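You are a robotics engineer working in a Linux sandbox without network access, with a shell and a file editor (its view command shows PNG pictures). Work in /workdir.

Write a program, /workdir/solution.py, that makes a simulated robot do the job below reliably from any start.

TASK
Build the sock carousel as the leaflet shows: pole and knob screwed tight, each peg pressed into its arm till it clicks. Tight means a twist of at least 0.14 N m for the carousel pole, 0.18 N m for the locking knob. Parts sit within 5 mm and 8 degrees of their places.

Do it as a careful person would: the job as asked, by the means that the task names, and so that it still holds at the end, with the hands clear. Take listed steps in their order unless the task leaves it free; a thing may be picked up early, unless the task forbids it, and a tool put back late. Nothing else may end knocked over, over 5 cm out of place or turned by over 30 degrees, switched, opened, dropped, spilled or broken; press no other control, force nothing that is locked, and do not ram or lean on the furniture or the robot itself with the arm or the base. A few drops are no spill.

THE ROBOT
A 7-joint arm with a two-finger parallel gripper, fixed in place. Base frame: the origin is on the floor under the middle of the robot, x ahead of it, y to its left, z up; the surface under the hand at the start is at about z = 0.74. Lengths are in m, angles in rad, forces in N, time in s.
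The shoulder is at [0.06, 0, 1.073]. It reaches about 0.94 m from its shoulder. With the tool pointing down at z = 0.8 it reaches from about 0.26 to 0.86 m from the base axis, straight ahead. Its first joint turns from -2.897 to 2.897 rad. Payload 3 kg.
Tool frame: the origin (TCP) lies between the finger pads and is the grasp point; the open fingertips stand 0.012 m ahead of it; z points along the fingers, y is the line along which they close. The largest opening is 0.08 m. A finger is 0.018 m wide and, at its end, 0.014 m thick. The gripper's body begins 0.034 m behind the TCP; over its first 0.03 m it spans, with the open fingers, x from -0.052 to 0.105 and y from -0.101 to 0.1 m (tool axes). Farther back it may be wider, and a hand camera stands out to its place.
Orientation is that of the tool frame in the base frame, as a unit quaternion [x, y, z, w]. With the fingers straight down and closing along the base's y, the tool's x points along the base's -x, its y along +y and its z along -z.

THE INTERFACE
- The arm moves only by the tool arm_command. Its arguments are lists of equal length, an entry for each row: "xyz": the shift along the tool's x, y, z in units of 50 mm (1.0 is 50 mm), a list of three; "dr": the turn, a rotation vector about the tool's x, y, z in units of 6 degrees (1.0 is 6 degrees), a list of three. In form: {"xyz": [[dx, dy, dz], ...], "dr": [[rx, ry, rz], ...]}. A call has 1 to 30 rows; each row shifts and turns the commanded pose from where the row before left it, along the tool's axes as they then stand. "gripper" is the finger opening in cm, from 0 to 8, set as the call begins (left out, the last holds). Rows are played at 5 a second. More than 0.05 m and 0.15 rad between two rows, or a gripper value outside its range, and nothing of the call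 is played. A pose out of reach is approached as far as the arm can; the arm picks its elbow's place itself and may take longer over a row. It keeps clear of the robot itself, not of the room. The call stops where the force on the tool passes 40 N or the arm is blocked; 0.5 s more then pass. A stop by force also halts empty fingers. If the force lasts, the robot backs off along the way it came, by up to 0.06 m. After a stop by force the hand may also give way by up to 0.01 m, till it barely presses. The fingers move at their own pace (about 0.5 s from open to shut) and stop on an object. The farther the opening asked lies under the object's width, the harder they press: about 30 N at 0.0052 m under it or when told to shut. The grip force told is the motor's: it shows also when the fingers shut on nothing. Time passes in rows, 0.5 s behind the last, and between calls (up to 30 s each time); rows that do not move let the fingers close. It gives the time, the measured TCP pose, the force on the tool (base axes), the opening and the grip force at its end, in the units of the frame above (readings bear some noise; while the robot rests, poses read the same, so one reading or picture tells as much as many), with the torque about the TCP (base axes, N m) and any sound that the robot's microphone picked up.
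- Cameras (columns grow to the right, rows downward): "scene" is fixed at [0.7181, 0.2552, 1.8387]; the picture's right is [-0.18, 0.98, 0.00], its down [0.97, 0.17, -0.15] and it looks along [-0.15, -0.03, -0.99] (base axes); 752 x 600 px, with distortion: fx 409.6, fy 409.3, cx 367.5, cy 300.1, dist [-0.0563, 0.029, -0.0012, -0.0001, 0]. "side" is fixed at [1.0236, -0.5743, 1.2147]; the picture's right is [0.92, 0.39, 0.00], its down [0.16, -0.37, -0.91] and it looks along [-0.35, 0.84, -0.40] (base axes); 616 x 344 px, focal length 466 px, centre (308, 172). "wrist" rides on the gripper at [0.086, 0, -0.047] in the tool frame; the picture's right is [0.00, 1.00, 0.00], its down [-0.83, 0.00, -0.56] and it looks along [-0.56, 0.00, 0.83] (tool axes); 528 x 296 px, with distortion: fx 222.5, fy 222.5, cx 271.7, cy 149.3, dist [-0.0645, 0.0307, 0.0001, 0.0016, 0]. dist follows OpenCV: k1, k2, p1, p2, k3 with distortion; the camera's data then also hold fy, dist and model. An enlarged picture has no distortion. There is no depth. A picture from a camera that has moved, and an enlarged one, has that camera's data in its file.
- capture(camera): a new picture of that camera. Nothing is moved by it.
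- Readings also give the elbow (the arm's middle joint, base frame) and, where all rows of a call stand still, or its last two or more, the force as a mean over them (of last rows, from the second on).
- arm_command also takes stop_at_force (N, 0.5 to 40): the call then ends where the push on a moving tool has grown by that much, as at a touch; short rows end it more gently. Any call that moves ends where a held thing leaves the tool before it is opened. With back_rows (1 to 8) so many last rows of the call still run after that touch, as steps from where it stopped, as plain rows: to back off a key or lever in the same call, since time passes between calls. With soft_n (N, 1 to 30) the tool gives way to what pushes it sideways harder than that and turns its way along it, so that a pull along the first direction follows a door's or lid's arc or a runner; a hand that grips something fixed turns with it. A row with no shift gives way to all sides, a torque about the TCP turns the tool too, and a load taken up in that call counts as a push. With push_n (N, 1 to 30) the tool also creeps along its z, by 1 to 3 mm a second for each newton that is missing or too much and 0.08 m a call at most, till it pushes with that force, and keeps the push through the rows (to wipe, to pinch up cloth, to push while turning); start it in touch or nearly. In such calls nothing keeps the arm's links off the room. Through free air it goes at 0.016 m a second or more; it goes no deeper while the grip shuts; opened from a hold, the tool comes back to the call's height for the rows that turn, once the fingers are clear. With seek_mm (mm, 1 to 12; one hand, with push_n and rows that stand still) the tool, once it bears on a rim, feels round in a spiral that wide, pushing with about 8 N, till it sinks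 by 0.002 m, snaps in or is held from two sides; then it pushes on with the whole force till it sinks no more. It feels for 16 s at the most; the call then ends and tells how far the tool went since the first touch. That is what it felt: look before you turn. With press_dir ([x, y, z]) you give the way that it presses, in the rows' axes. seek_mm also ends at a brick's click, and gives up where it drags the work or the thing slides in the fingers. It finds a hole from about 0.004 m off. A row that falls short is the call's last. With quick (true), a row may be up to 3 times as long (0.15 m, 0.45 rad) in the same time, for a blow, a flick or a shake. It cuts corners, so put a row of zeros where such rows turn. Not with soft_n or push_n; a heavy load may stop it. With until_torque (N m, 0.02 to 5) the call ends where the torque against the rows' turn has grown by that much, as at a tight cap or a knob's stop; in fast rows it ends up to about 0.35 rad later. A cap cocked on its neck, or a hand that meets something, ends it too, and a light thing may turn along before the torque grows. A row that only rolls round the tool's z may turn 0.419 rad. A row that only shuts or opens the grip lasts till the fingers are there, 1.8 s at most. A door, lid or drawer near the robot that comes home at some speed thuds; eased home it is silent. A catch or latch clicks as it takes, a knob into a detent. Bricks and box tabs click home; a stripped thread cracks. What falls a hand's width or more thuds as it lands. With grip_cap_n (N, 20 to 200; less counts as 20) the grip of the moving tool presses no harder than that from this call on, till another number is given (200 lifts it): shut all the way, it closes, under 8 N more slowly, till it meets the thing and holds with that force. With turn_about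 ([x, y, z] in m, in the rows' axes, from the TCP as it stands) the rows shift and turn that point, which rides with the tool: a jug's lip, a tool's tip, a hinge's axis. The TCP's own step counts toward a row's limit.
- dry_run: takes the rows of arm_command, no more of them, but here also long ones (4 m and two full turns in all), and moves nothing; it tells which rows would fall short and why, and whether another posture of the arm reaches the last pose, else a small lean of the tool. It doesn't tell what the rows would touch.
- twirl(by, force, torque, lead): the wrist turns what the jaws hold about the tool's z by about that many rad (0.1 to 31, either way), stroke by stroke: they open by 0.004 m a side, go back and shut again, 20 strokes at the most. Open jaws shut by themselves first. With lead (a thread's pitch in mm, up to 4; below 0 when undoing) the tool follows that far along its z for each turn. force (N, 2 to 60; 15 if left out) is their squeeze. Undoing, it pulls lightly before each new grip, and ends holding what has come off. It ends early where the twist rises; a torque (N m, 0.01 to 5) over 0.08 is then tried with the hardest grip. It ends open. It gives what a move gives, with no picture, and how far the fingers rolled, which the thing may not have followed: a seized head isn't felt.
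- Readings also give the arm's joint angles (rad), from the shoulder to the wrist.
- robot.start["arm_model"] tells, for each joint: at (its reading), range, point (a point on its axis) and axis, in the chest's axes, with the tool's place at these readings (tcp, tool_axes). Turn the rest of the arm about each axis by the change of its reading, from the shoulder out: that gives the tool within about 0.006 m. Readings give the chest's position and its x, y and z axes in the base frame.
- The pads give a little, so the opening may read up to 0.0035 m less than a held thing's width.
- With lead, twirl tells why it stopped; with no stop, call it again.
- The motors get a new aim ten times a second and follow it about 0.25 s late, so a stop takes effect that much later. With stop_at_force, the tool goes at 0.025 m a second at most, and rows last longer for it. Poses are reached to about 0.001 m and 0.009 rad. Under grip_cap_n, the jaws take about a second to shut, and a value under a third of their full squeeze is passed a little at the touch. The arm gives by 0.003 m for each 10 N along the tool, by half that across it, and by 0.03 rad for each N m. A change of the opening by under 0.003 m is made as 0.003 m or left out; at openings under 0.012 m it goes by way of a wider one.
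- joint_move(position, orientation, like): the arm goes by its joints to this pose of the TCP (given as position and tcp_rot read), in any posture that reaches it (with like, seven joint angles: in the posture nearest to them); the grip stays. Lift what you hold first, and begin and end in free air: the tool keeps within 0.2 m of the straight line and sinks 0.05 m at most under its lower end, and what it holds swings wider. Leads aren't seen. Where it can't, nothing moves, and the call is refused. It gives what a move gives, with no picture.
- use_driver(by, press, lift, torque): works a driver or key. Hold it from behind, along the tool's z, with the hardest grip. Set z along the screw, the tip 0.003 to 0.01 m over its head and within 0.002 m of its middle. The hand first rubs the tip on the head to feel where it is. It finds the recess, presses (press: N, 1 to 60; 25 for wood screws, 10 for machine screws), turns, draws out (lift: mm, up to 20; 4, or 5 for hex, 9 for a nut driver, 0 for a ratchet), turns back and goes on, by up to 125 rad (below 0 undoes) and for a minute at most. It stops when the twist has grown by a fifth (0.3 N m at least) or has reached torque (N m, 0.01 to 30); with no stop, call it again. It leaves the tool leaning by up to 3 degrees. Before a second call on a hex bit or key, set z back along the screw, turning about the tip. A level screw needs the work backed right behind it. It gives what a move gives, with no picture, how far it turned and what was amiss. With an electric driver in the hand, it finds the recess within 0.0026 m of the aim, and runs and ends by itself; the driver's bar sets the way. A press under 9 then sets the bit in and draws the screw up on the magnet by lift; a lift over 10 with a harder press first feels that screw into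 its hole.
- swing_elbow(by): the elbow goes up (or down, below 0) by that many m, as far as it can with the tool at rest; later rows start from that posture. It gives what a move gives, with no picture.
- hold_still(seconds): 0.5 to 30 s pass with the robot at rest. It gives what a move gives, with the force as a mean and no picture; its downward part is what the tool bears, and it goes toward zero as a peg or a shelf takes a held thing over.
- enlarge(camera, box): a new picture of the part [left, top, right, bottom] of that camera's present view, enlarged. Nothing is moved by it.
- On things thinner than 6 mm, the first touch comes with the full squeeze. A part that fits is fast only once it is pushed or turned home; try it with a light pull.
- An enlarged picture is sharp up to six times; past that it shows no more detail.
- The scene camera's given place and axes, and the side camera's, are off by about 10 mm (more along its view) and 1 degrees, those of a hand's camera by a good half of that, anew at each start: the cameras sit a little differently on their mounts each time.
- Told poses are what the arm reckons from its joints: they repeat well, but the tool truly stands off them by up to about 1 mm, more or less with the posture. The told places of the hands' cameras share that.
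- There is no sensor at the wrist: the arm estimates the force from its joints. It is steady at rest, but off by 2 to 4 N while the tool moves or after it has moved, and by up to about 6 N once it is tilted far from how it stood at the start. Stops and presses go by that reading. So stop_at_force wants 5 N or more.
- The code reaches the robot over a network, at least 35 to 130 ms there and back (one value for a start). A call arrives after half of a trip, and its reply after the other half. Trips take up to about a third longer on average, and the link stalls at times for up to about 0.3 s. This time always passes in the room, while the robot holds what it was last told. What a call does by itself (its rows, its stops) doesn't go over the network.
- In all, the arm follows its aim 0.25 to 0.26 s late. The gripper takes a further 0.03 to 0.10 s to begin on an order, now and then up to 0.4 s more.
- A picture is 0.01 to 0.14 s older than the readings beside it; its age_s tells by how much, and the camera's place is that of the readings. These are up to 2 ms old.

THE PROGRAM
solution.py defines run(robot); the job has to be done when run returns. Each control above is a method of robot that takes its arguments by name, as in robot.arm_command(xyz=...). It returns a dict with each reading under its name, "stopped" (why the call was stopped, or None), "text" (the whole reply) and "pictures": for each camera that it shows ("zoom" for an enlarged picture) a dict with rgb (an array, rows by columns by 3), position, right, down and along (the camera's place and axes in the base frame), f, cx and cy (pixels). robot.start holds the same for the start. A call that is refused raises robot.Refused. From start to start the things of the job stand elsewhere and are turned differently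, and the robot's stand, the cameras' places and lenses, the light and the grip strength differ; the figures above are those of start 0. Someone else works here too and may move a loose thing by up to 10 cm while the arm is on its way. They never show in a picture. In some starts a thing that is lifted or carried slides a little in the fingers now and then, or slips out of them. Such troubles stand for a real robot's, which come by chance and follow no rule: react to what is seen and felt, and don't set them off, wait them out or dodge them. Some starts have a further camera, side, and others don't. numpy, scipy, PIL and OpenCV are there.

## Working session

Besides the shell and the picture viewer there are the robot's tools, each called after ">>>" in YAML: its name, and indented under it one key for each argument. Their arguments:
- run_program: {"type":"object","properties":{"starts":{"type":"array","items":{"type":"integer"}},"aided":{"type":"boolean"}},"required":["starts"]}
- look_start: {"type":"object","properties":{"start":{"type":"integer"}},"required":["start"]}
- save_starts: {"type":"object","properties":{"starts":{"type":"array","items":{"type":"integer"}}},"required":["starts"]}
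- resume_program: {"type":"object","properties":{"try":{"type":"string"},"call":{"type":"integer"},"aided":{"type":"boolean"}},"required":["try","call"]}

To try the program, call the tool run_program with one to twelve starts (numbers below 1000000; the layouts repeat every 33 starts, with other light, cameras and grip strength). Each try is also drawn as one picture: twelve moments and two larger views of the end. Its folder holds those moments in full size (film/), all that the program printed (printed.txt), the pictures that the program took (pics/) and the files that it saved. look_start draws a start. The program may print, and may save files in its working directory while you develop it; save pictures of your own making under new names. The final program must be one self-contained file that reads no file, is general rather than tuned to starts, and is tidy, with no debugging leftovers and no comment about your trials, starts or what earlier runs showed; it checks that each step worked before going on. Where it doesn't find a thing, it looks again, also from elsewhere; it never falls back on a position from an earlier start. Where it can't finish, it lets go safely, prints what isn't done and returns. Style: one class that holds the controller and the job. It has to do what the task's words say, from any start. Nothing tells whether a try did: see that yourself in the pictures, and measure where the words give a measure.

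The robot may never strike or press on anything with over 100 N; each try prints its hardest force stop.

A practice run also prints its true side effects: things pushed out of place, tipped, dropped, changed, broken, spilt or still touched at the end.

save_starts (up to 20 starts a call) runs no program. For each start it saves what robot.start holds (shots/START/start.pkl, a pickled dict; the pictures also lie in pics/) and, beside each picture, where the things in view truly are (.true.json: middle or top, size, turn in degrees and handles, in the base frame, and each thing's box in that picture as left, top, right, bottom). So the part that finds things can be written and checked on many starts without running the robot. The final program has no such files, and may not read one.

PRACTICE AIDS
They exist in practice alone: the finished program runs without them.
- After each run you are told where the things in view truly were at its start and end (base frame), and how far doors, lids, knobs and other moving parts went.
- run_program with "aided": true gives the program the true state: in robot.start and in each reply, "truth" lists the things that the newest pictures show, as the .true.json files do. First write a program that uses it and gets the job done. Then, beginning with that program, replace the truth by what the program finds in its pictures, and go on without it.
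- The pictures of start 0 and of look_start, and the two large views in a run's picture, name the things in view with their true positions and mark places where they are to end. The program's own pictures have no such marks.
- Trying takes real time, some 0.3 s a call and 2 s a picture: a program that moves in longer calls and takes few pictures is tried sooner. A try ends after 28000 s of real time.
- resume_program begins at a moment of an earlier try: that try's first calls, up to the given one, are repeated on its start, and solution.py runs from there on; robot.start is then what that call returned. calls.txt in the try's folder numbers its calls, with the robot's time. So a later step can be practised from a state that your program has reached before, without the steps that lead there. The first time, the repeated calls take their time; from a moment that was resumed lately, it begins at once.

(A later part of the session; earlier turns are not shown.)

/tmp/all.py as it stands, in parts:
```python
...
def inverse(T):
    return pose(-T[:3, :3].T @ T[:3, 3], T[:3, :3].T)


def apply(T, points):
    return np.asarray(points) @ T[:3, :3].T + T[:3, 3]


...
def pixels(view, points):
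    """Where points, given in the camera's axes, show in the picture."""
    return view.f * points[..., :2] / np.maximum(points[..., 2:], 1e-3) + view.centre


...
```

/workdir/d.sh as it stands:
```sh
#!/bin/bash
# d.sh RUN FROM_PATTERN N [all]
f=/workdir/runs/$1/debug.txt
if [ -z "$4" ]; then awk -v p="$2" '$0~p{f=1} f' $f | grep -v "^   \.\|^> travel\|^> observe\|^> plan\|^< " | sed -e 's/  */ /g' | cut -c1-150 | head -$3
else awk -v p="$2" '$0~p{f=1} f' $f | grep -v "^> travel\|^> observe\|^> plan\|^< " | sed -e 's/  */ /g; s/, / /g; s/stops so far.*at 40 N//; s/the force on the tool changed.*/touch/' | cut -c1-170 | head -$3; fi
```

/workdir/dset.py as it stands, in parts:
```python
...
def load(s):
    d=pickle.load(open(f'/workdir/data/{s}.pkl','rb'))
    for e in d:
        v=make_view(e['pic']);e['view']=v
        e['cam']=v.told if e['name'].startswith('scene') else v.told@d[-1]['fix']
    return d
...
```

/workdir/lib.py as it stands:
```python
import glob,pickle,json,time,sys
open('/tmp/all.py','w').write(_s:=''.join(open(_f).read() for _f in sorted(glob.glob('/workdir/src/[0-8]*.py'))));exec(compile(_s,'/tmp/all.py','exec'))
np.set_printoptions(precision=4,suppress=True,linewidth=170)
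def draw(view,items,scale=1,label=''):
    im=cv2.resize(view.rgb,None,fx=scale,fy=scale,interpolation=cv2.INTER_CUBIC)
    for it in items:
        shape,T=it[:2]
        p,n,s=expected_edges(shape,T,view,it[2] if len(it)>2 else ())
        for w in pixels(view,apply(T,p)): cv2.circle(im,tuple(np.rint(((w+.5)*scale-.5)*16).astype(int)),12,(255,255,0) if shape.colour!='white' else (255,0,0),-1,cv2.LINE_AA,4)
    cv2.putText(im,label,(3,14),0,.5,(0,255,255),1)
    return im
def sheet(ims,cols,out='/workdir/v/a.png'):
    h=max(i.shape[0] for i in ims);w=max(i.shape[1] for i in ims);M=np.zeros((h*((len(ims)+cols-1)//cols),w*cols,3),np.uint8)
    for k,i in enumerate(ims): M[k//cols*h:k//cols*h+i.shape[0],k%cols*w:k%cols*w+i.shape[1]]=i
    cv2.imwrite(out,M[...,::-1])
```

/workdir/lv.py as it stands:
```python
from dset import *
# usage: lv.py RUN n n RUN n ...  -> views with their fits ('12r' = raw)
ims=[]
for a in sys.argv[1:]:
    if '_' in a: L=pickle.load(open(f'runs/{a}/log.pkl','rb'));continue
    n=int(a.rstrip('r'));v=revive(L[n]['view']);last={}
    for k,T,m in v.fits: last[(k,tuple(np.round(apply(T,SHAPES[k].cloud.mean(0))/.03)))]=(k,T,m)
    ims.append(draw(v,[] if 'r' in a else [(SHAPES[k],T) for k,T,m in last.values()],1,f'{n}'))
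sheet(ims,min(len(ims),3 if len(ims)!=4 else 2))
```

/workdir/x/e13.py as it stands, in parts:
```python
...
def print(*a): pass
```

```bash
cd /workdir && grep "  cal \|fit foot \[[0-9]\]" runs/028_start8/debug.txt | cut -c1-130| awk '{$1=$1};1'; grep "  cal " runs/028_start13/debug.txt;  grep "fit arm\|found arm" runs/028_start8/debug.txt | head -24 | cut -c1-130| awk '{$1=$1};1'; python3 lv.py 028_start8 36 37 38 028_start13 27 27r 30
```

```text
fit foot [1] match [0.81] n 52 [-0.4 -1.4 -0. ] [-0. 0. -0. -0.] at [505.9 287.4 740. ] tilt 0.0
fit foot [2] match [0.81] n 52 [ 0.2 -0. -0. ] [-0. 0. 0. 0.] at [506.1 287.4 740. ] tilt 0.0
fit foot [3] match [0.83] n 54 [-3.5 0.7 -0. ] [-0. -0. 0. 0.] at [502.6 288.1 740. ] tilt 0.0
fit foot [4] match [0.87] n 52 [ 0.4 -4. -0. ] [ 0. -0. 0. 0.] at [502.9 284.1 740. ] tilt 0.0
fit foot [7] match [0.94] n 179 [ 5.8 5.4 -4.8] [ 0. 0. -0. -0.] at [508.7 289.5 735.2] tilt 0.0
fit foot [7] match [0.94] n 179 [ 0. -0. -0.] [ 0. 0. -0. -0.] at [508.7 289.5 735.2] tilt 0.0
fit foot [8] match [0.74] n 209 [-0.2 0.5 0.7] [ 0. 0. -0. -0.] at [508.5 290. 735.9] tilt 0.0
fit foot [8] match [0.74] n 209 [0. 0. 0.] [ 0. 0. -0. -0.] at [508.5 290. 735.9] tilt 0.0
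fit foot [9] match [0.91] n 194 [-1.5 -4.3 -0.4] [-0. 0. -0. -0.] at [507. 285.7 735.5] tilt 0.0
fit foot [9] match [0.91] n 194 [-0. -0. 0.] [-0. 0. -0. -0.] at [507. 285.7 735.5] tilt 0.0
cal [-2.4 2.6 -2.5] [-0.45 -0.14 0.2 ] [0.5098 0.2865 0.74 ]
  cal [-1.7  0.4 -6.5] [-1.11  0.22 -0.11] [0.3383 0.6306 0.74  ]
found arm tray [752.2 123.3 748.7] tilt 0 merit 1.67
fit arm tray [1] match [0.77] n 149 [-0.2 -1.6 0. ] [ 0. -0. -0. -0.] at [749.8 118.2 740. ] tilt 0.0
fit arm tray [2] match [0.77] n 149 [ 0.4 -0.1 0. ] [ 0. -0. -0.1 -0. ] at [750.2 118.2 740. ] tilt 0.0
fit arm tray [3] match [0.85] n 133 [1.3 1.8 0. ] [-0. -0. 0.3 0. ] at [751.5 120. 740. ] tilt 0.0
fit arm tray [4] match [0.67] n 141 [-2.1 -0.6 0. ] [ 0. -0. -0.3 -0. ] at [749.4 119.4 740. ] tilt 0.0
found arm tray [751.4 122.8 748.7] tilt 0 merit 1.60
fit arm tray [6] match [0.72] n 142 [ 3.2 1.9 -0. ] [-0. 0. 0.3 0. ] at [752.5 121.2 740. ] tilt 0.0
fit arm tray [6] match [0.86] n 85 [ 8. -1.6 0. ] [ 0. -0. -0.2 -0. ] at [760.5 119.6 740. ] tilt 0.0
fit arm tray [13] match [0.5] n 206 [-1.3 -1.4 0. ] [ 0. 0. -0.4 -0. ] at [759.1 118.2 740. ] tilt 0.0
found arm [310.1 522.3 748.5] tilt 0 merit 1.69
found arm [270.3 481.2 748.5] tilt 0 merit 1.65
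fit arm [31] match [0.22] n 109 [ 5.8 0.9 -0. ] [-0.1 -0.1 -3.1 -0. ] at [372. 467. 740.] tilt 0.1
fit arm [31] match [0.37] n 94 [ 4.8 -0. -0. ] [-0.2 -0. -2.7 0. ] at [225.3 543. 739.6] tilt 0.3
found arm [291.3 472.5 748.6] tilt 0 merit 1.89
found arm [245. 435.9 748.5] tilt 0 merit 1.86
found arm [337.4 509.3 748.5] tilt 0 merit 1.74
found arm [198.6 399.1 748.5] tilt 1 merit 1.70
fit arm [33] match [1.] n 94 [ 0.2 -1.4 -0.2] [ 0. -0.1 -1.6 -0. ] at [508. 285.1 933.2] tilt 1.5
fit arm [34] match [0.98] n 96 [ 0.3 -1.3 -0.1] [-0. -0.1 -1.6 -0. ] at [507. 286.3 926.2] tilt 0.0
fit arm [35] match [1.] n 105 [0. 1.2 0.2] [-0.7 2.5 0.4 0. ] at [507. 285.8 901.9] tilt 6.1
fit arm [36] match [0.91] n 93 [ 4.2 -8.5 0.2] [-0.9 -0.3 0.9 -0. ] at [198.7 488.4 738.5] tilt 1.4
fit arm [36] match [0.91] n 88 [ 3.8 -9.1 0.2] [-0.7 -0.6 0.1 -0. ] at [291.7 562.1 738.5] tilt 1.2
fit arm [36] match [0.96] n 52 [ 4.9 -8.6 0.2] [-0.8 -0.3 1. -0. ] at [153.1 451.8 738.8] tilt 1.2
fit arm [37] match [0.42] n 45 [ 2.3 0.9 -0. ] [-0. 0. 2.5 0. ] at [507. 283.4 931. ] tilt 2.4
```

View /workdir/v/a.png

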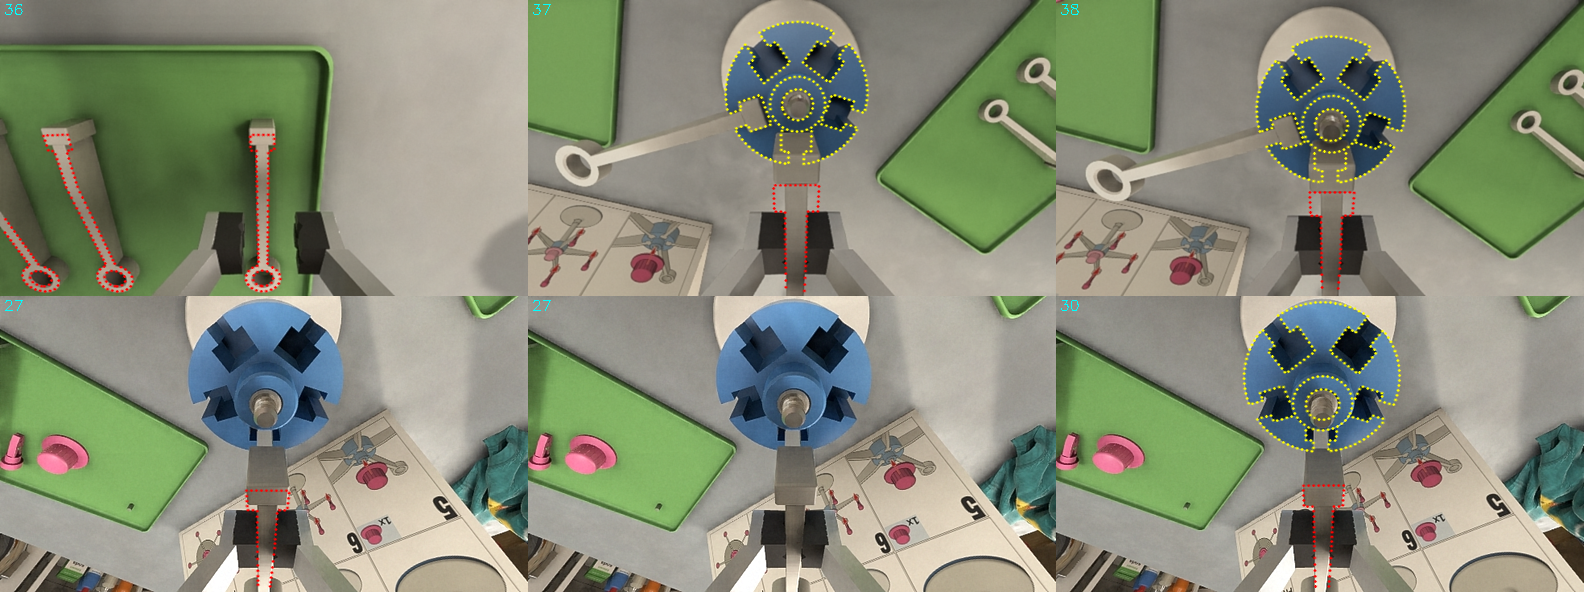

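```bash
cd /workdir && ./d.sh 028_start8 "> survey" 40 | grep "found\|look"; sed -i 's#^sheet(ims,min.*#sheet(ims,min(len(ims),3 if len(ims)!=4 else 2),__import__("os").environ.get("O","/workdir/v/a.png"))#' lv.py; O=v/b.png python3 lv.py 028_start8 0 0r 3 5 6 13
```

```text
look 0
 found arm tray [752.2 123.3 748.7] tilt 0 merit 1.67
 found foot [506.7 288.8 748.5] tilt 0 merit 1.77
look 1
 found leaflet [882.9 407. 880. ] tilt 0 merit 1.65
look 2
look 3
look 4
 found arm tray [751.4 122.8 748.7] tilt 0 merit 1.60
look 5
look 6
 found peg tray [744.5 79.1 764.3] tilt 0 merit 1.63
look 7
look 8
look 9
```

View /workdir/v/b.png

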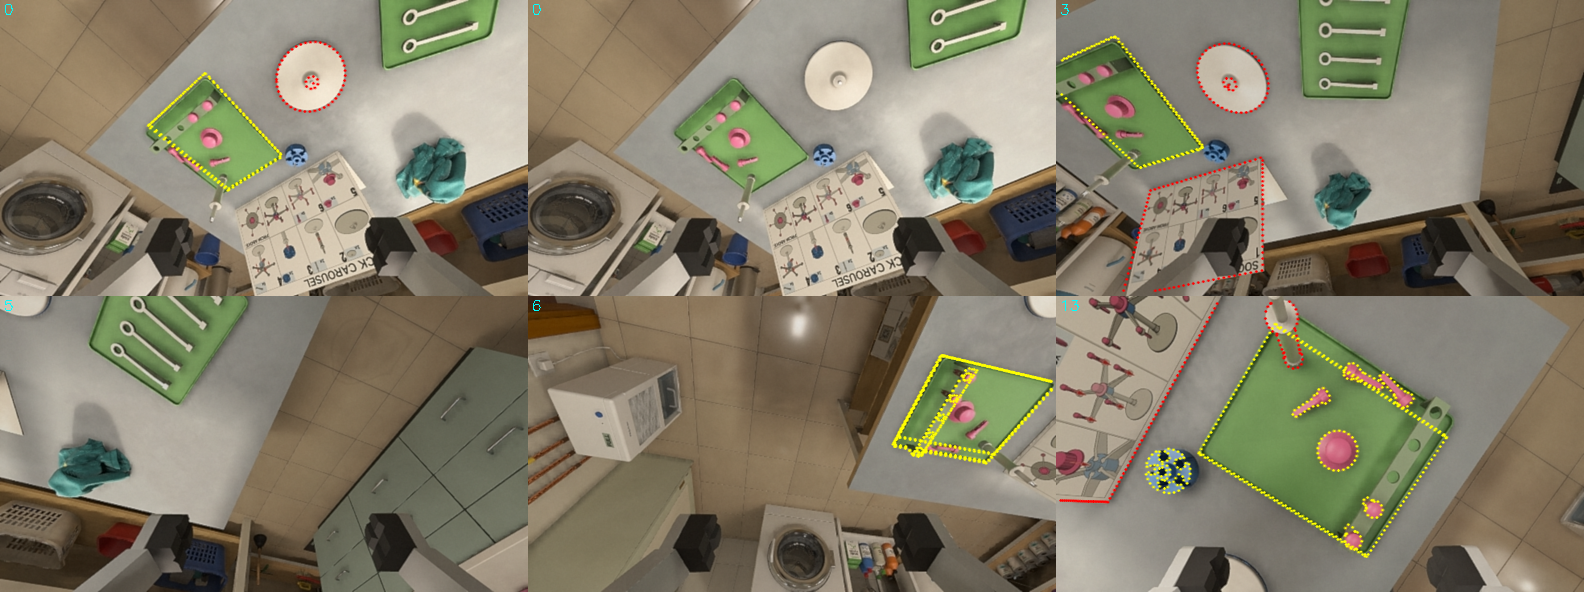

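```bash
cd /workdir && grep -B14 "^! pick.*get at" runs/028_start5/debug.txt | grep "plan\|found\|fit arm" | head -8 | cut -c1-120; grep "found arm" runs/028_start5/debug.txt | head -8; grep -B9 "^! pick.*peg\|^! pick.*met" runs/028_start5/debug.txt | grep "plan \|^ *\.\|^!" | sed -e 's/  */ /g; s/, / /g; s/ q \[[^]]*\]//' | cut -c1-110; ./d.sh 028_start15 "> survey" 45 | grep "found\|look\|^!" | cut -c1-50 | tr '\n' ' '; cat > a1.py <<'E'
from dset import *
L=pickle.load(open('runs/028_start8/log.pkl','rb'))
for n,e in enumerate(L):
    if n>50:
        v=e['view'];p=pixels(v,apply(inverse(v.told),(.556,.359,.751)))
        if (p>30).all() and (p<v.size-30).all(): print(n,p.round(),end='; ')
E
python3 a1.py
```

```text
> plan arm
  plan none [array([ 435., 1160.,  749.])]
> plan_shove arm
< plan_shove cpu 8.6
> plan arm
  plan arm [ 678. -238.  749.] c0.8 slant 0 lean 0 w7 o21   2 in_hand [-50.    0.   13.9]
  fit arm [27] match [0.15] n 97 [0.6 2.  0. ] [-0.1  0.  -0.8 -0. ] at [ 675.2 -314.9  740.2] tilt 0.1
> plan arm
  found arm tray [807.4  85.3 748.7] tilt 0 merit 1.60
  found arm [ 435.  1160.3  748.5] tilt 0 merit 1.54
  found arm [ 678.1 -237.5  748.5] tilt 0 merit 1.55
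  found arm [1184.  -149.2  748.6] tilt 0 merit 1.49
  found arm [302.8 483.8 748.5] tilt 0 merit 1.74
  found arm [325.1 537.2 748.5] tilt 0 merit 1.64
  found arm [322.8 476.2 748.6] tilt 0 merit 1.92
  found arm [300.6 421.5 748.5] tilt 0 merit 1.85
> plan peg
 plan peg [777. 26. 754.] c4.5 slant 0 lean 0 w24 o38 rough stage 2 in_hand [ 0. 47.4 24.6]
< plan cpu 15.8
 .372 930.4 [785.3 21.5 832.9] F [-0.4 -0.5 0.1] Mz -0.08 o 0.038
 .373 933.4 [785.2 21.3 772.5] F [1.0 -0.7 0.7] Mz 0.19 o 0.038
 .374 934.4 [785.9 21.1 774.2] F [1.7 -1.4 3.7] Mz 0.08 o 0.0116
 .375 935.6 [784.7 20.8 791. ] F [0.8 -1.6 1.8] Mz -0.07 o 0.0 stopped in row 2: the held thing left the tool;
! pick RuntimeError('the peg is not in the fingers')
 .389 1041.3 [779. 26.4 832.5] F [1.4 -1.2 -0.2] Mz -0.07 o 0.038
 .391 1042.4 [779. 26.3 832.5] F [1.4 -1.1 -0.2] Mz -0.08 o 0.038
 .392 1045.4 [779.1 25.8 771.9] F [-1.4 -0.9 0.3] Mz 0.03 o 0.038
 .393 1046.4 [780. 25.3 774.4] F [1.7 -0.6 3.6] Mz -0.09 o 0.0116
 .394 1047.7 [779.1 25.7 791.4] F [-0.7 0.2 -0.2] Mz -0.08 o 0.0 stopped in row 3: the held thing left the too
! pick RuntimeError('the peg is not in the fingers')
> plan peg
 plan none [array([768. -15. 754.])]
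 plan shove [762. -25. 769.] [10. 16. 0.] slant 45 c1.4
 .400 1072.4 [731.3 -78.3 809.8] F [-0.5 -0.1 0.2] Mz -0.17 o 0.0
 .401 1075.3 [753.2 -40.8 769. ] F [-0.8 0.4 2.2] Mz -0.04 o 0.0
 .402 1076.7 [756.6 -33.6 767.9] F [0.5 -0.1 0.2] Mz 0.01 o 0.0 stopped in row 2: the force on the tool change
 .403 1078.1 [731.6 -78.1 811.7] F [0.0 -0.4 2.0] Mz -0.29 o 0.0
! pick RuntimeError('the fingers met something')
 .416 1196.9 [771.1 31.3 832.2] F [-1.4 0.0 -1.2] Mz -0.03 o 0.038
 .418 1198.1 [771.1 31.3 832.1] F [-1.4 -0.1 -1.2] Mz -0.03 o 0.038
 .419 1201.0 [771. 31.5 772.3] F [-1.0 0.3 1.6] Mz 0.09 o 0.038
 .420 1202.0 [772. 31.2 774.5] F [-0.4 -0.1 2.3] Mz -0.04 o 0.0116
 .421 1203.3 [770.8 31.5 791.2] F [0.6 -0.5 0.1] Mz -0.22 o 0.0 stopped in row 3: the held thing left the tool
! pick RuntimeError('the peg is not in the fingers')
> plan peg
 plan none [array([771. -8. 755.])]
 plan shove [762. -15. 768.] [ 5. 18. 0.] slant 52 c-1.6
 .477 1396.5 [723.4 -66.1 804.6] F [-1.1 0.5 1.2] Mz -0.21 o 0.0
 .478 1399.5 [755.8 -33.4 768. ] F [-1.2 -2.3 4.1] Mz -0.04 o 0.0
 .479 1400.8 [761.2 -17.1 769.3] F [-1.4 -3.2 4.9] Mz -0.19 o 0.0
 .480 1402.4 [723.6 -66.9 804.9] F [-1.2 1.5 1.2] Mz -0.37 o 0.0
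! pick RuntimeError('the peg had to be pushed free')
look 0  found peg tray [800.1 176.8 764.3] tilt 0 merit 1  found foot [606.2 444. 748.5] tilt 0 merit 1.91 look 1  found arm tray [364.1 576.3 748.7] tilt 0 merit 1 look 2 look 3 look 4 look 5 look 6  found foot [610.2 447.7 748.5] tilt 0 merit 1.83 ! survey RuntimeError('the foot and the trays were look 7  found peg tray [796.7 183.1 764.3] tilt 0 merit 1  found foot [605.1 443.5 748.5] tilt 0 merit 1.90 look 8  found arm tray [354.6 566.7 748.7] tilt 0 merit 1 52 [283. 169.]; 53 [355.  61.]; 54 [359.  60.]; 55 [336. 140.]; 56 [276. 150.]; 58 [324. 145.]; 60 [110. 113.]; 61 [318. 249.]; 62 [435. 170.]; 65 [483.  68.]; 66 [429. 179.]; 69 [171. 195.]; 70 [140.  65.]; 71 [256.  78.]; 72 [131.  67.]; 73 [180. 258.]; 74 [318. 250.]; 75 [436. 169.]; 78 [465. 216.]; 79 [384. 177.]; 82 [120. 172.]; 83 [162. 203.]; 84 [224. 102.]; 85 [160. 213.]; 86 [233. 264.]; 87 [317. 249.]; 91 [495.  67.]; 92 [417. 146.]; 94 [171. 197.]; 95 [325. 258.]; 96 [235. 171.]; 97 [334. 262.]; 100 [399. 151.]; 102 [55. 60.]; 105 [355. 208.]; 107 [156. 205.]; 109 [268. 186.]; 112 [385. 193.]; 114 [55. 61.]; 116 [467. 215.]; 117 [387. 183.]; 119 [117. 171.]; 120 [155. 209.]; 121 [226. 101.]; 122 [150. 216.]; 124 [385. 194.]; 126 [ 50. 139.]; 128 [465. 214.]; 129 [389. 183.]; 132 [140. 166.]; 133 [154. 209.]; 134 [225. 101.]; 135 [153. 216.]; 141 [466. 215.]; 142 [385. 176.]; 145 [157. 226.]; 146 [155. 208.]; 147 [224. 101.]; 148 [152. 217.]; 150 [385. 194.]; 152 [55. 61.]; 154 [ 67. 193.]; 155 [383. 203.]; 157 [173. 198.]; 158 [131. 164.]; 159 [239.  86.]; 160 [128. 172.]; 161 [181. 257.]; 162 [355. 228.]; 166 [482.  68.]; 167 [390. 181.]; 169 [171. 197.]; 170 [326. 258.]; 171 [268. 187.]; 172 [333. 264.]; 
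```

```bash
cd /workdir && ls && wc -l src/*.py && cat src/00_head.py src/10_geom.py src/55_see.py
```

```text
a1.py
d.sh
data
debug.txt
dims.py
dset.py
ed.py
lib.py
lv.py
mc.py
mc2.py
mk.sh
mont.py
ortho.py
pics
rect.py
res.sh
runs
s.sh
shots
show.py
showlog.py
solution.py
src
start0
summ.py
t.py
t2.py
t3.py
t4.py
t5.py
t6.py
tc.py
v
x
    20 src/00_head.py
    77 src/10_geom.py
    67 src/20_kin.py
   112 src/30_shapes.py
   199 src/40_vision.py
   155 src/45_spot.py
   107 src/47_hand.py
   234 src/50_robot.py
   265 src/55_see.py
   260 src/60_plan.py
   439 src/70_job.py
     4 src/90_run.py
  1939 total
"""Builds the sock carousel: pole, hub, five arms, knob, five pegs.

Parts are found by their colours and measured by fitting their shapes to the edges in the pictures.
Grasps are chosen by a search that checks reach and clearance; every step is checked before the next.
"""
import itertools
from types import SimpleNamespace as Record

import cv2
import numpy as np
from scipy.optimize import least_squares
from scipy.spatial import ConvexHull, cKDTree
from scipy.spatial.transform import Rotation

MM = 0.001
DEG = np.pi / 180
X, Y, Z = np.eye(3)
TABLE = 0.74
TRAY_FLOOR = TABLE + 4 * MM


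# ---------------------------------------------------------------- poses

def pose(position=(0, 0, 0), rotation=None):
    T = np.eye(4)
    T[:3, 3] = position
    if rotation is not None:
        T[:3, :3] = rotation
    return T


def inverse(T):
    return pose(-T[:3, :3].T @ T[:3, 3], T[:3, :3].T)


def apply(T, points):
    return np.asarray(points) @ T[:3, :3].T + T[:3, 3]


def turn(rotation_vector):
    return Rotation.from_rotvec(rotation_vector).as_matrix()


def turn_between(A, B):
    """The rotation vector that takes pose A's axes to pose B's, in A's axes."""
    return Rotation.from_matrix(A[:3, :3].T @ B[:3, :3]).as_rotvec()


def about_z(angle):
    angle = np.asarray(angle, float)
    R = np.zeros(angle.shape + (3, 3))
    R[..., 0, 0] = R[..., 1, 1] = np.cos(angle)
    R[..., 1, 0] = np.sin(angle)
    R[..., 0, 1] = -R[..., 1, 0]
    R[..., 2, 2] = 1
    return R


def unit(vector):
    vector = np.asarray(vector, float)
    return vector / np.maximum(np.linalg.norm(vector, axis=-1, keepdims=True), 1e-12)


def heading(angle):
    return np.array([np.cos(angle), np.sin(angle), 0.0])


def bearing(vector):
    return np.arctan2(vector[1], vector[0])


def wrapped(angle, period=2 * np.pi):
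    return (angle + period / 2) % period - period / 2


def angle_between(a, b):
    return np.arccos(np.clip(unit(a) @ unit(b), -1, 1))


def least_turn(a, b):
    """The smallest rotation that takes direction a to direction b."""
    return turn(unit(np.cross(a, b)) * angle_between(a, b))


def shifted(T, shift):
    return pose(T[:3, 3] + shift, T[:3, :3])


def nudged(T, step):
    """T moved by step: a shift and a turn, both in T's own axes."""
    return T @ pose(step[:3], turn(step[3:6]))


def facing_down(azimuth, pitch=0.0, roll=0.0):
    """Tool axes with x towards azimuth; a positive pitch swings the fingers that way."""
    return about_z(azimuth) @ np.diag([1.0, -1.0, -1.0]) @ turn(pitch * Y) @ turn(roll * X)


    # ------------------------------------------------------------ seeing

    def look(self, target, half_width):
        """An enlarged picture from the wrist camera that shows about half_width to each side of target."""
        seen, size = apply(inverse(self.tool @ self.mount @ self.camera_error), target), self.wide.size
        half = np.clip(self.wide.f * half_width / max(seen[2], 0.01) * size / size[1], size / 12, size / 2)
        centre = np.clip(pixels(self.wide, seen), half, size - half)
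        reply = self.robot.enlarge(camera='wrist', box=[int(edge) for edge in (*(centre - half), *(centre + half))])
        view = make_view(reply['pictures']['zoom'])
        view.fingers = self.fingers()
        return view

    def fingers(self):
        opening = self.reply['opening'] / MM
        return make_shape('black', finger_solids(opening, 1) + finger_solids(opening, -1), spacing=50)

    def camera(self, view):
        return view.told @ self.camera_error

    def bodies(self, view, things):
        """The fingers and the things as shapes posed in the camera's axes."""
        into = inverse(self.camera(view))
        return [(view.fingers, inverse(self.mount @ self.camera_error))] + [(SHAPES[t.kind], into @ t.pose) for t in things]

    def view_from(self, target, distance, direction=-Z, like=None):
        """Takes the camera to where it sees target, past what is held, from about that distance and direction."""
        sight, tools, costs = self.mount[:3, :3] @ unit((0.4 if self.held else 0, -0.08, 1)), [], []
        like, weight = (self.aim, 0.08) if like is None else (like, 1.5)
        for azimuth, pitch, part in itertools.product(np.arange(0, 360, 20) * DEG, np.arange(-10, 65, 10) * DEG, (1, 0.85, 1.2)):
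            axes = facing_down(azimuth, pitch)
            tools.append(pose(target - axes @ (part * distance * sight + self.mount[:3, 3]), axes))
            costs.append(3 * angle_between(axes @ sight, direction) ** 2 + 0.3 * (part != 1)
                         + weight * np.linalg.norm(turn_between(like, tools[-1])) ** 2)
        joints, strains = best_postures(tools, 48)
        costs, obstacles = 2 * strains + costs + self.whim(len(costs)), self.obstacles()
        costs[self.above_ground(np.array(tools), np.vstack([self.load(), hand_corners(0.08)])) < 0.04] = np.inf
        for k in np.argsort(costs)[:np.isfinite(costs).sum()]:
            if self.leeway(tools[k], obstacles, joints[k]) > 0.02:
                return self.travel(tools[k])
        raise RuntimeError('there is no place to look from')

    def in_sight(self, base, tool):
        """Whether the camera would see the base well from that tool pose, past the fingers and their load. Of an arm, only the ring counts."""
        view = Record(**{**vars(self.wide), 'told': tool @ self.mount, 'fingers': self.fingers()})
        bodies = self.bodies(view, [Record(kind=self.held.kind, pose=tool @ self.held.in_hand), *self.others(base, self.held), base])
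        points = expected_edges(*bodies[-1], view, bodies[:-1])[0]
        if base.kind != 'arm':
            return len(points) > 25
        steep = unit(view.told[:3, 3] - apply(base.pose, RING_RADIUS * X))[2] > 0.45
        return steep and (points[:, 0] > RING_RADIUS - 12 * MM).sum() > 20

    def fit(self, things, views, shift, tilt, spin, reach, frame=None):
        """The motion that lays things on their edges: about shift mm, and tilt and spin degrees in frame's axes.

        A peg's roll about its own axis shows in its outline but matters to nothing else, so it is left out.
        """
        frame = pose(self.middle(things[0])) if frame is None else frame
        pairs = list(itertools.product(things, views))
        chains = [(inverse(self.camera(view)), inverse(frame) @ thing.pose) for thing, view in pairs]
        sightings = [(SHAPES[thing.kind], view, self.bodies(view, self.others(thing))) for thing, view in pairs]
        sigma = [*np.broadcast_to(shift, 3) * MM, *np.broadcast_to(tilt, 2) * DEG, spin * DEG]

        def rolled(roll, play):
            def place(x):
                moved, own = nudged(frame, x), pose(rotation=about_z(roll * DEG + x[6]))
                return [into @ moved @ rest @ own for into, rest in chains]
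            return align(sightings, place, sigma + [play * DEG], reach * MM)

        rolls = [(roll, 20) for roll in (5, 50, 90, 130)] if things[0].kind == 'peg' else [(0, 0.01)]
        result = max(itertools.starmap(rolled, rolls), key=lambda option: option.match)
        result.motion = nudged(frame, result.values) @ inverse(frame)
        return result

    def fit_resting(self, thing, views, slack):
        """Refits a thing that stands or lies somewhere and is known to about slack mm."""
        lying = thing.pose[2, 2] < 0.9
        if thing.kind in FIXTURES:
            result = self.fit([thing], views, (slack, slack, 0.1), 0.01, 0.01 if thing.kind == 'foot' else 0.4 * slack, 2 * slack)
        elif lying:
            result = self.fit([thing], views, (slack, slack, 3), 3 if thing.kind == 'pole' else 7, 2 * slack, 1.5 * slack)
        else:
            spin = {'hub': 25, 'arm': slack, 'peg': 30}.get(thing.kind, 0.01)
            result = self.fit([thing], views, (slack, slack, 0.4), 1, spin, 1.5 * slack)
        thing.pose = result.motion @ thing.pose
        if lying and thing.kind in ('pole', 'peg'):
            axis = thing.pose[:3, 2]
            thing.pose = pose(thing.pose[:3, 3], about_z(bearing(axis)) @ turn(angle_between(axis, Z) * Y))
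        return result

    def support(self, view, thing, sign, depth):
        """Which share of a thing is in sight, and how much of that has its colour."""
        stance = STANCES[thing.kind][0]
        points = apply(inverse(self.camera(view)) @ thing.pose @ inverse(stance.rest), stance.inner)
        found, seen = probe(view, sign, depth, points)
        return seen.mean(), 1.0 if thing.kind == 'pole' else found[seen, 0].sum() / max(seen.sum(), 1)

    def observe(self, view, kinds=SEARCH_ORDER):
        """Refits the loose things of these kinds that the view shows, forgets those that are gone and adds new ones."""
        for tray in self.known('peg tray') if self.carousel() else ():
            self.track(tray, view)
        signs = {kind: evidence(view, kind, self.camera(view)) for kind in kinds}
        sought = [thing for thing in self.things if thing.kind in kinds and not thing.attached and thing is not self.held]
        depth = depth_map(view, self.bodies(view, self.others(*sought)))
        doubtful = []
        for thing in sought:
            trust = self.confirm(view, thing, signs[thing.kind], depth)
            if trust > 0.75:
                depth = self.covered(view, depth, thing)
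            else:
                self.things = self.others(thing)
                doubtful.append((trust, thing))
        for kind in kinds:
            while len(self.known(kind)) < PART_COUNTS.get(kind, 1):
                alike = [other for other in kinds if other == kind or 'tray' in kind and 'tray' in other and not self.known(other)]
                thing = self.discover(view, alike, signs, depth)
                if not thing:
                    break
                thing.misses = next((old.misses for _, old in doubtful if old.kind == kind), [])
                self.things.append(thing)
                depth = self.covered(view, depth, thing)
        for trust, thing in doubtful:
            rivals = self.known(thing.kind)
            if len(rivals) < PART_COUNTS.get(thing.kind, 1) and all(np.linalg.norm(self.middle(t) - self.middle(thing)) > 0.012 for t in rivals):
                if trust > 0.5:
                    self.things.append(thing)
                else:
                    self.forget(thing)

    def track(self, tray, view):
        """Keeps up with a tray that may have been shifted, if the view shows enough of it."""
        before = tray.pose
        for slack, least_count in ((1.5, 50), (8, 150)):
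            result = self.fit_resting(tray, [view], slack)
            if result.match > 0.6 and result.count > least_count:
                return
            tray.pose = before

    def confirm(self, view, thing, sign, depth):
        """Refits a thing to a new view, and a lying one to its last view too where they agree. Returns the trust in it, 0 to 1."""
        if self.support(view, thing, sign, depth)[0] < 0.4:
            return 1.0
        before = thing.pose
        alone = self.fit_resting(thing, [view], 4)
        if alone.count < 15:
            thing.pose = before
            return 1.0
        single = thing.pose
        if single[2, 2] < 0.9 and self.fit_resting(thing, [thing.view, view], 2).matches[1] < alone.match - 0.1:
            thing.pose = single
        thing.view = view
        return min(alone.match, 0.3 + 2 * self.support(view, thing, sign, depth)[1])

    def covered(self, view, depth, thing):
        """The depth map with the thing's own pixels set so that they count for nothing else."""
        own = depth_map(view, self.bodies(view, [thing])[1:])
        return np.where(own < np.minimum(depth + 0.02, 9), 0, depth)

    def discover(self, view, kinds, signs, depth):
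        """The thing of one of these kinds that best explains what is left unexplained in the view, if any does."""
        camera, guesses, best = self.camera(view), [], None
        for kind in kinds:
            for stance in STANCES[kind]:
                guesses += [(score, kind, T) for score, T in spot(view, camera, signs[kind], depth, stance, self.ground)]
        if 'pole' in kinds:
            guesses += [(score, 'pole', T) for score, T in spot_standing_pole(view, camera, depth, self.ground)]
        for tray in self.known('peg tray') if 'peg' in kinds else ():
            for x in RACK_HOLES:
                peg = Record(kind='peg', pose=tray.pose @ pose(np.array([x, RACK_LINE, 7]) * MM))
                share, coloured = self.support(view, peg, signs['peg'], depth)
                guesses.append((coloured * (share > 0.15), 'peg', peg.pose))
        guesses.sort(key=lambda guess: -guess[0])
        if guesses and guesses[0][1] == 'peg tray':
            guesses[1] = *guesses[0][:2], guesses[0][2] @ pose(rotation=about_z(np.pi))
        for score, kind, T in guesses[:5]:
            least_score, least_match, least_merit, least_share = PROOF[kind]
            if score < max(least_score, guesses[0][0] - 0.25):
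                break
            thing = Record(kind=kind, pose=T, attached=False, view=view, misses=[])
            result = self.fit_resting(thing, [view], 8 if kind in FIXTURES else 3)
            share, coloured = self.support(view, thing, signs[kind], depth)
            thing.merit = score + result.match
            sound = result.match > least_match and thing.merit > least_merit and share > least_share and coloured > 0.45
            if sound and result.count > 8 and (best is None or thing.merit > best.merit):
                best = thing
        return best

    def survey(self):
        """Finds the trays, the foot and the leaflet, calibrates the camera and looks over the parts."""
        self.things, angle = [], bearing(self.tool[:3, 3])
        self.move(shifted(self.aim, max(0, TABLE + 0.44 - self.aim[2, 3]) * Z))
        for offset in np.array([0, 0, 0, 20, -20, 55, -55]) * DEG:
            for thing in self.things + self.known('leaflet') + self.known('foot'):
                angle = bearing(thing.pose[:3, 3])
            way = heading(np.clip(angle + offset, -85 * DEG, 85 * DEG))
            self.view_from(0.72 * way + TABLE * Z, 0.6, unit(0.6 * way - Z))
            self.observe(self.look(0.72 * way + TABLE * Z, 1), FIXTURES)
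            if len(self.things) == len(FIXTURES):
                break
        if not all(self.known(kind) for kind in ('foot', 'peg tray', 'arm tray')):
            raise RuntimeError('the foot and the trays were not all found')
        foot = self.known('foot')[0]
        self.calibrate(foot)
        for thing in self.others(foot):
            self.fit_resting(thing, [thing.view], 6)
        for tray in self.known('arm tray') + self.known('peg tray'):
            self.look_over(tray)
        self.add_to_carousel(foot)

    def look_over(self, tray):
        """Measures a tray from above, and finds the parts in and round it."""
        self.view_from(tray.pose[:3, 3], 0.38)
        view = self.look(tray.pose[:3, 3], 0.22)
        self.fit_resting(tray, [view], 4)
        for leaflet in self.known('leaflet'):
            self.fit_resting(leaflet, [leaflet.view, view], 3)
        self.observe(view)

    def calibrate(self, foot):
        """Finds how the wrist camera truly sits, from views of the foot with the hand turned and raised differently."""
        centre, views, seen = foot.pose[:3, 3], [], []
        for azimuth, height, aside in ((130, 0.19, 0.05), (130, 0.08, 0), (230, 0.08, 0), (230, 0.19, -0.05), (330, 0.19, 0), (330, 0.08, 0)):
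            axes = facing_down(bearing(centre) + azimuth * DEG)
            self.travel(pose(centre + height * Z + aside * axes[:, 1], axes))
            views.append(self.look(centre + 0.025 * Z, 0.48 * height))
            for slack in (15, 5):
                foot.pose = self.fit([foot], views[-1:], slack, 0.01, 0.01, 2 * slack).motion @ foot.pose
            seen.append(apply(inverse(self.camera(views[-1])), foot.pose[:3, 3]))

        def place(x):
            """x holds the camera's error, the foot's offset, and the arm's own error in each view."""
            return [inverse(nudged(view.told, x)) @ pose(centre + (x[6], x[7], 0) + off) for view, off in zip(views, x[8:].reshape(-1, 3))]

        sigma = np.array([0.006] * 3 + [0.008] * 3 + [0.02] * 2 + [0.0005] * 18)
        values = least_squares(lambda x: np.append((np.array(place(x))[:, :3, 3] - seen) / MM, x / sigma), 0 * sigma, x_scale=sigma).x
        for reach in (3 * MM, 2 * MM):
            result = align([(SHAPES['foot'], view, self.bodies(view, [])) for view in views], place, sigma, reach, values)
            values = result.values
        if result.matches.min() < 0.6:
            raise RuntimeError('the views of the foot do not agree')
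        self.camera_error = nudged(np.eye(4), values)
        foot.pose = pose(centre + (values[6], values[7], 0))

    def search(self, kind):
        """Looks from one place after another until a loose part of that kind is known."""
        pegs, arms, foot = (self.known(name)[0].pose for name in ('peg tray', 'arm tray', 'foot'))
        places = [(pegs[:3, 3], unit(pegs[:3, :3] @ way)) for way in ((0, 1, -1.2), (0.6, -0.6, -1), (-0.6, -0.6, -1))]
        places += [(T[:3, 3], -Z) for T in (arms, foot, pegs)]
        places += [(foot[:3, 3] + 0.3 * heading(angle), -Z) for angle in np.arange(6) * np.pi / 3]
        for _ in range(len(places) + 1):
            if self.known(kind, False):
                return
            if self.last_seen is None:
                target, direction = places[self.searches % len(places)]
                self.searches += 1
            else:
                target, direction = np.append(self.last_seen[:2], TABLE), -Z
            self.grip(0.08)
            try:
                self.view_from(target, 0.36, direction)
                self.observe(self.look(target, 0.24))
            finally:
                self.last_seen = None
        if not self.known(kind, False):
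            raise RuntimeError(f'no {kind} is to be seen')
```

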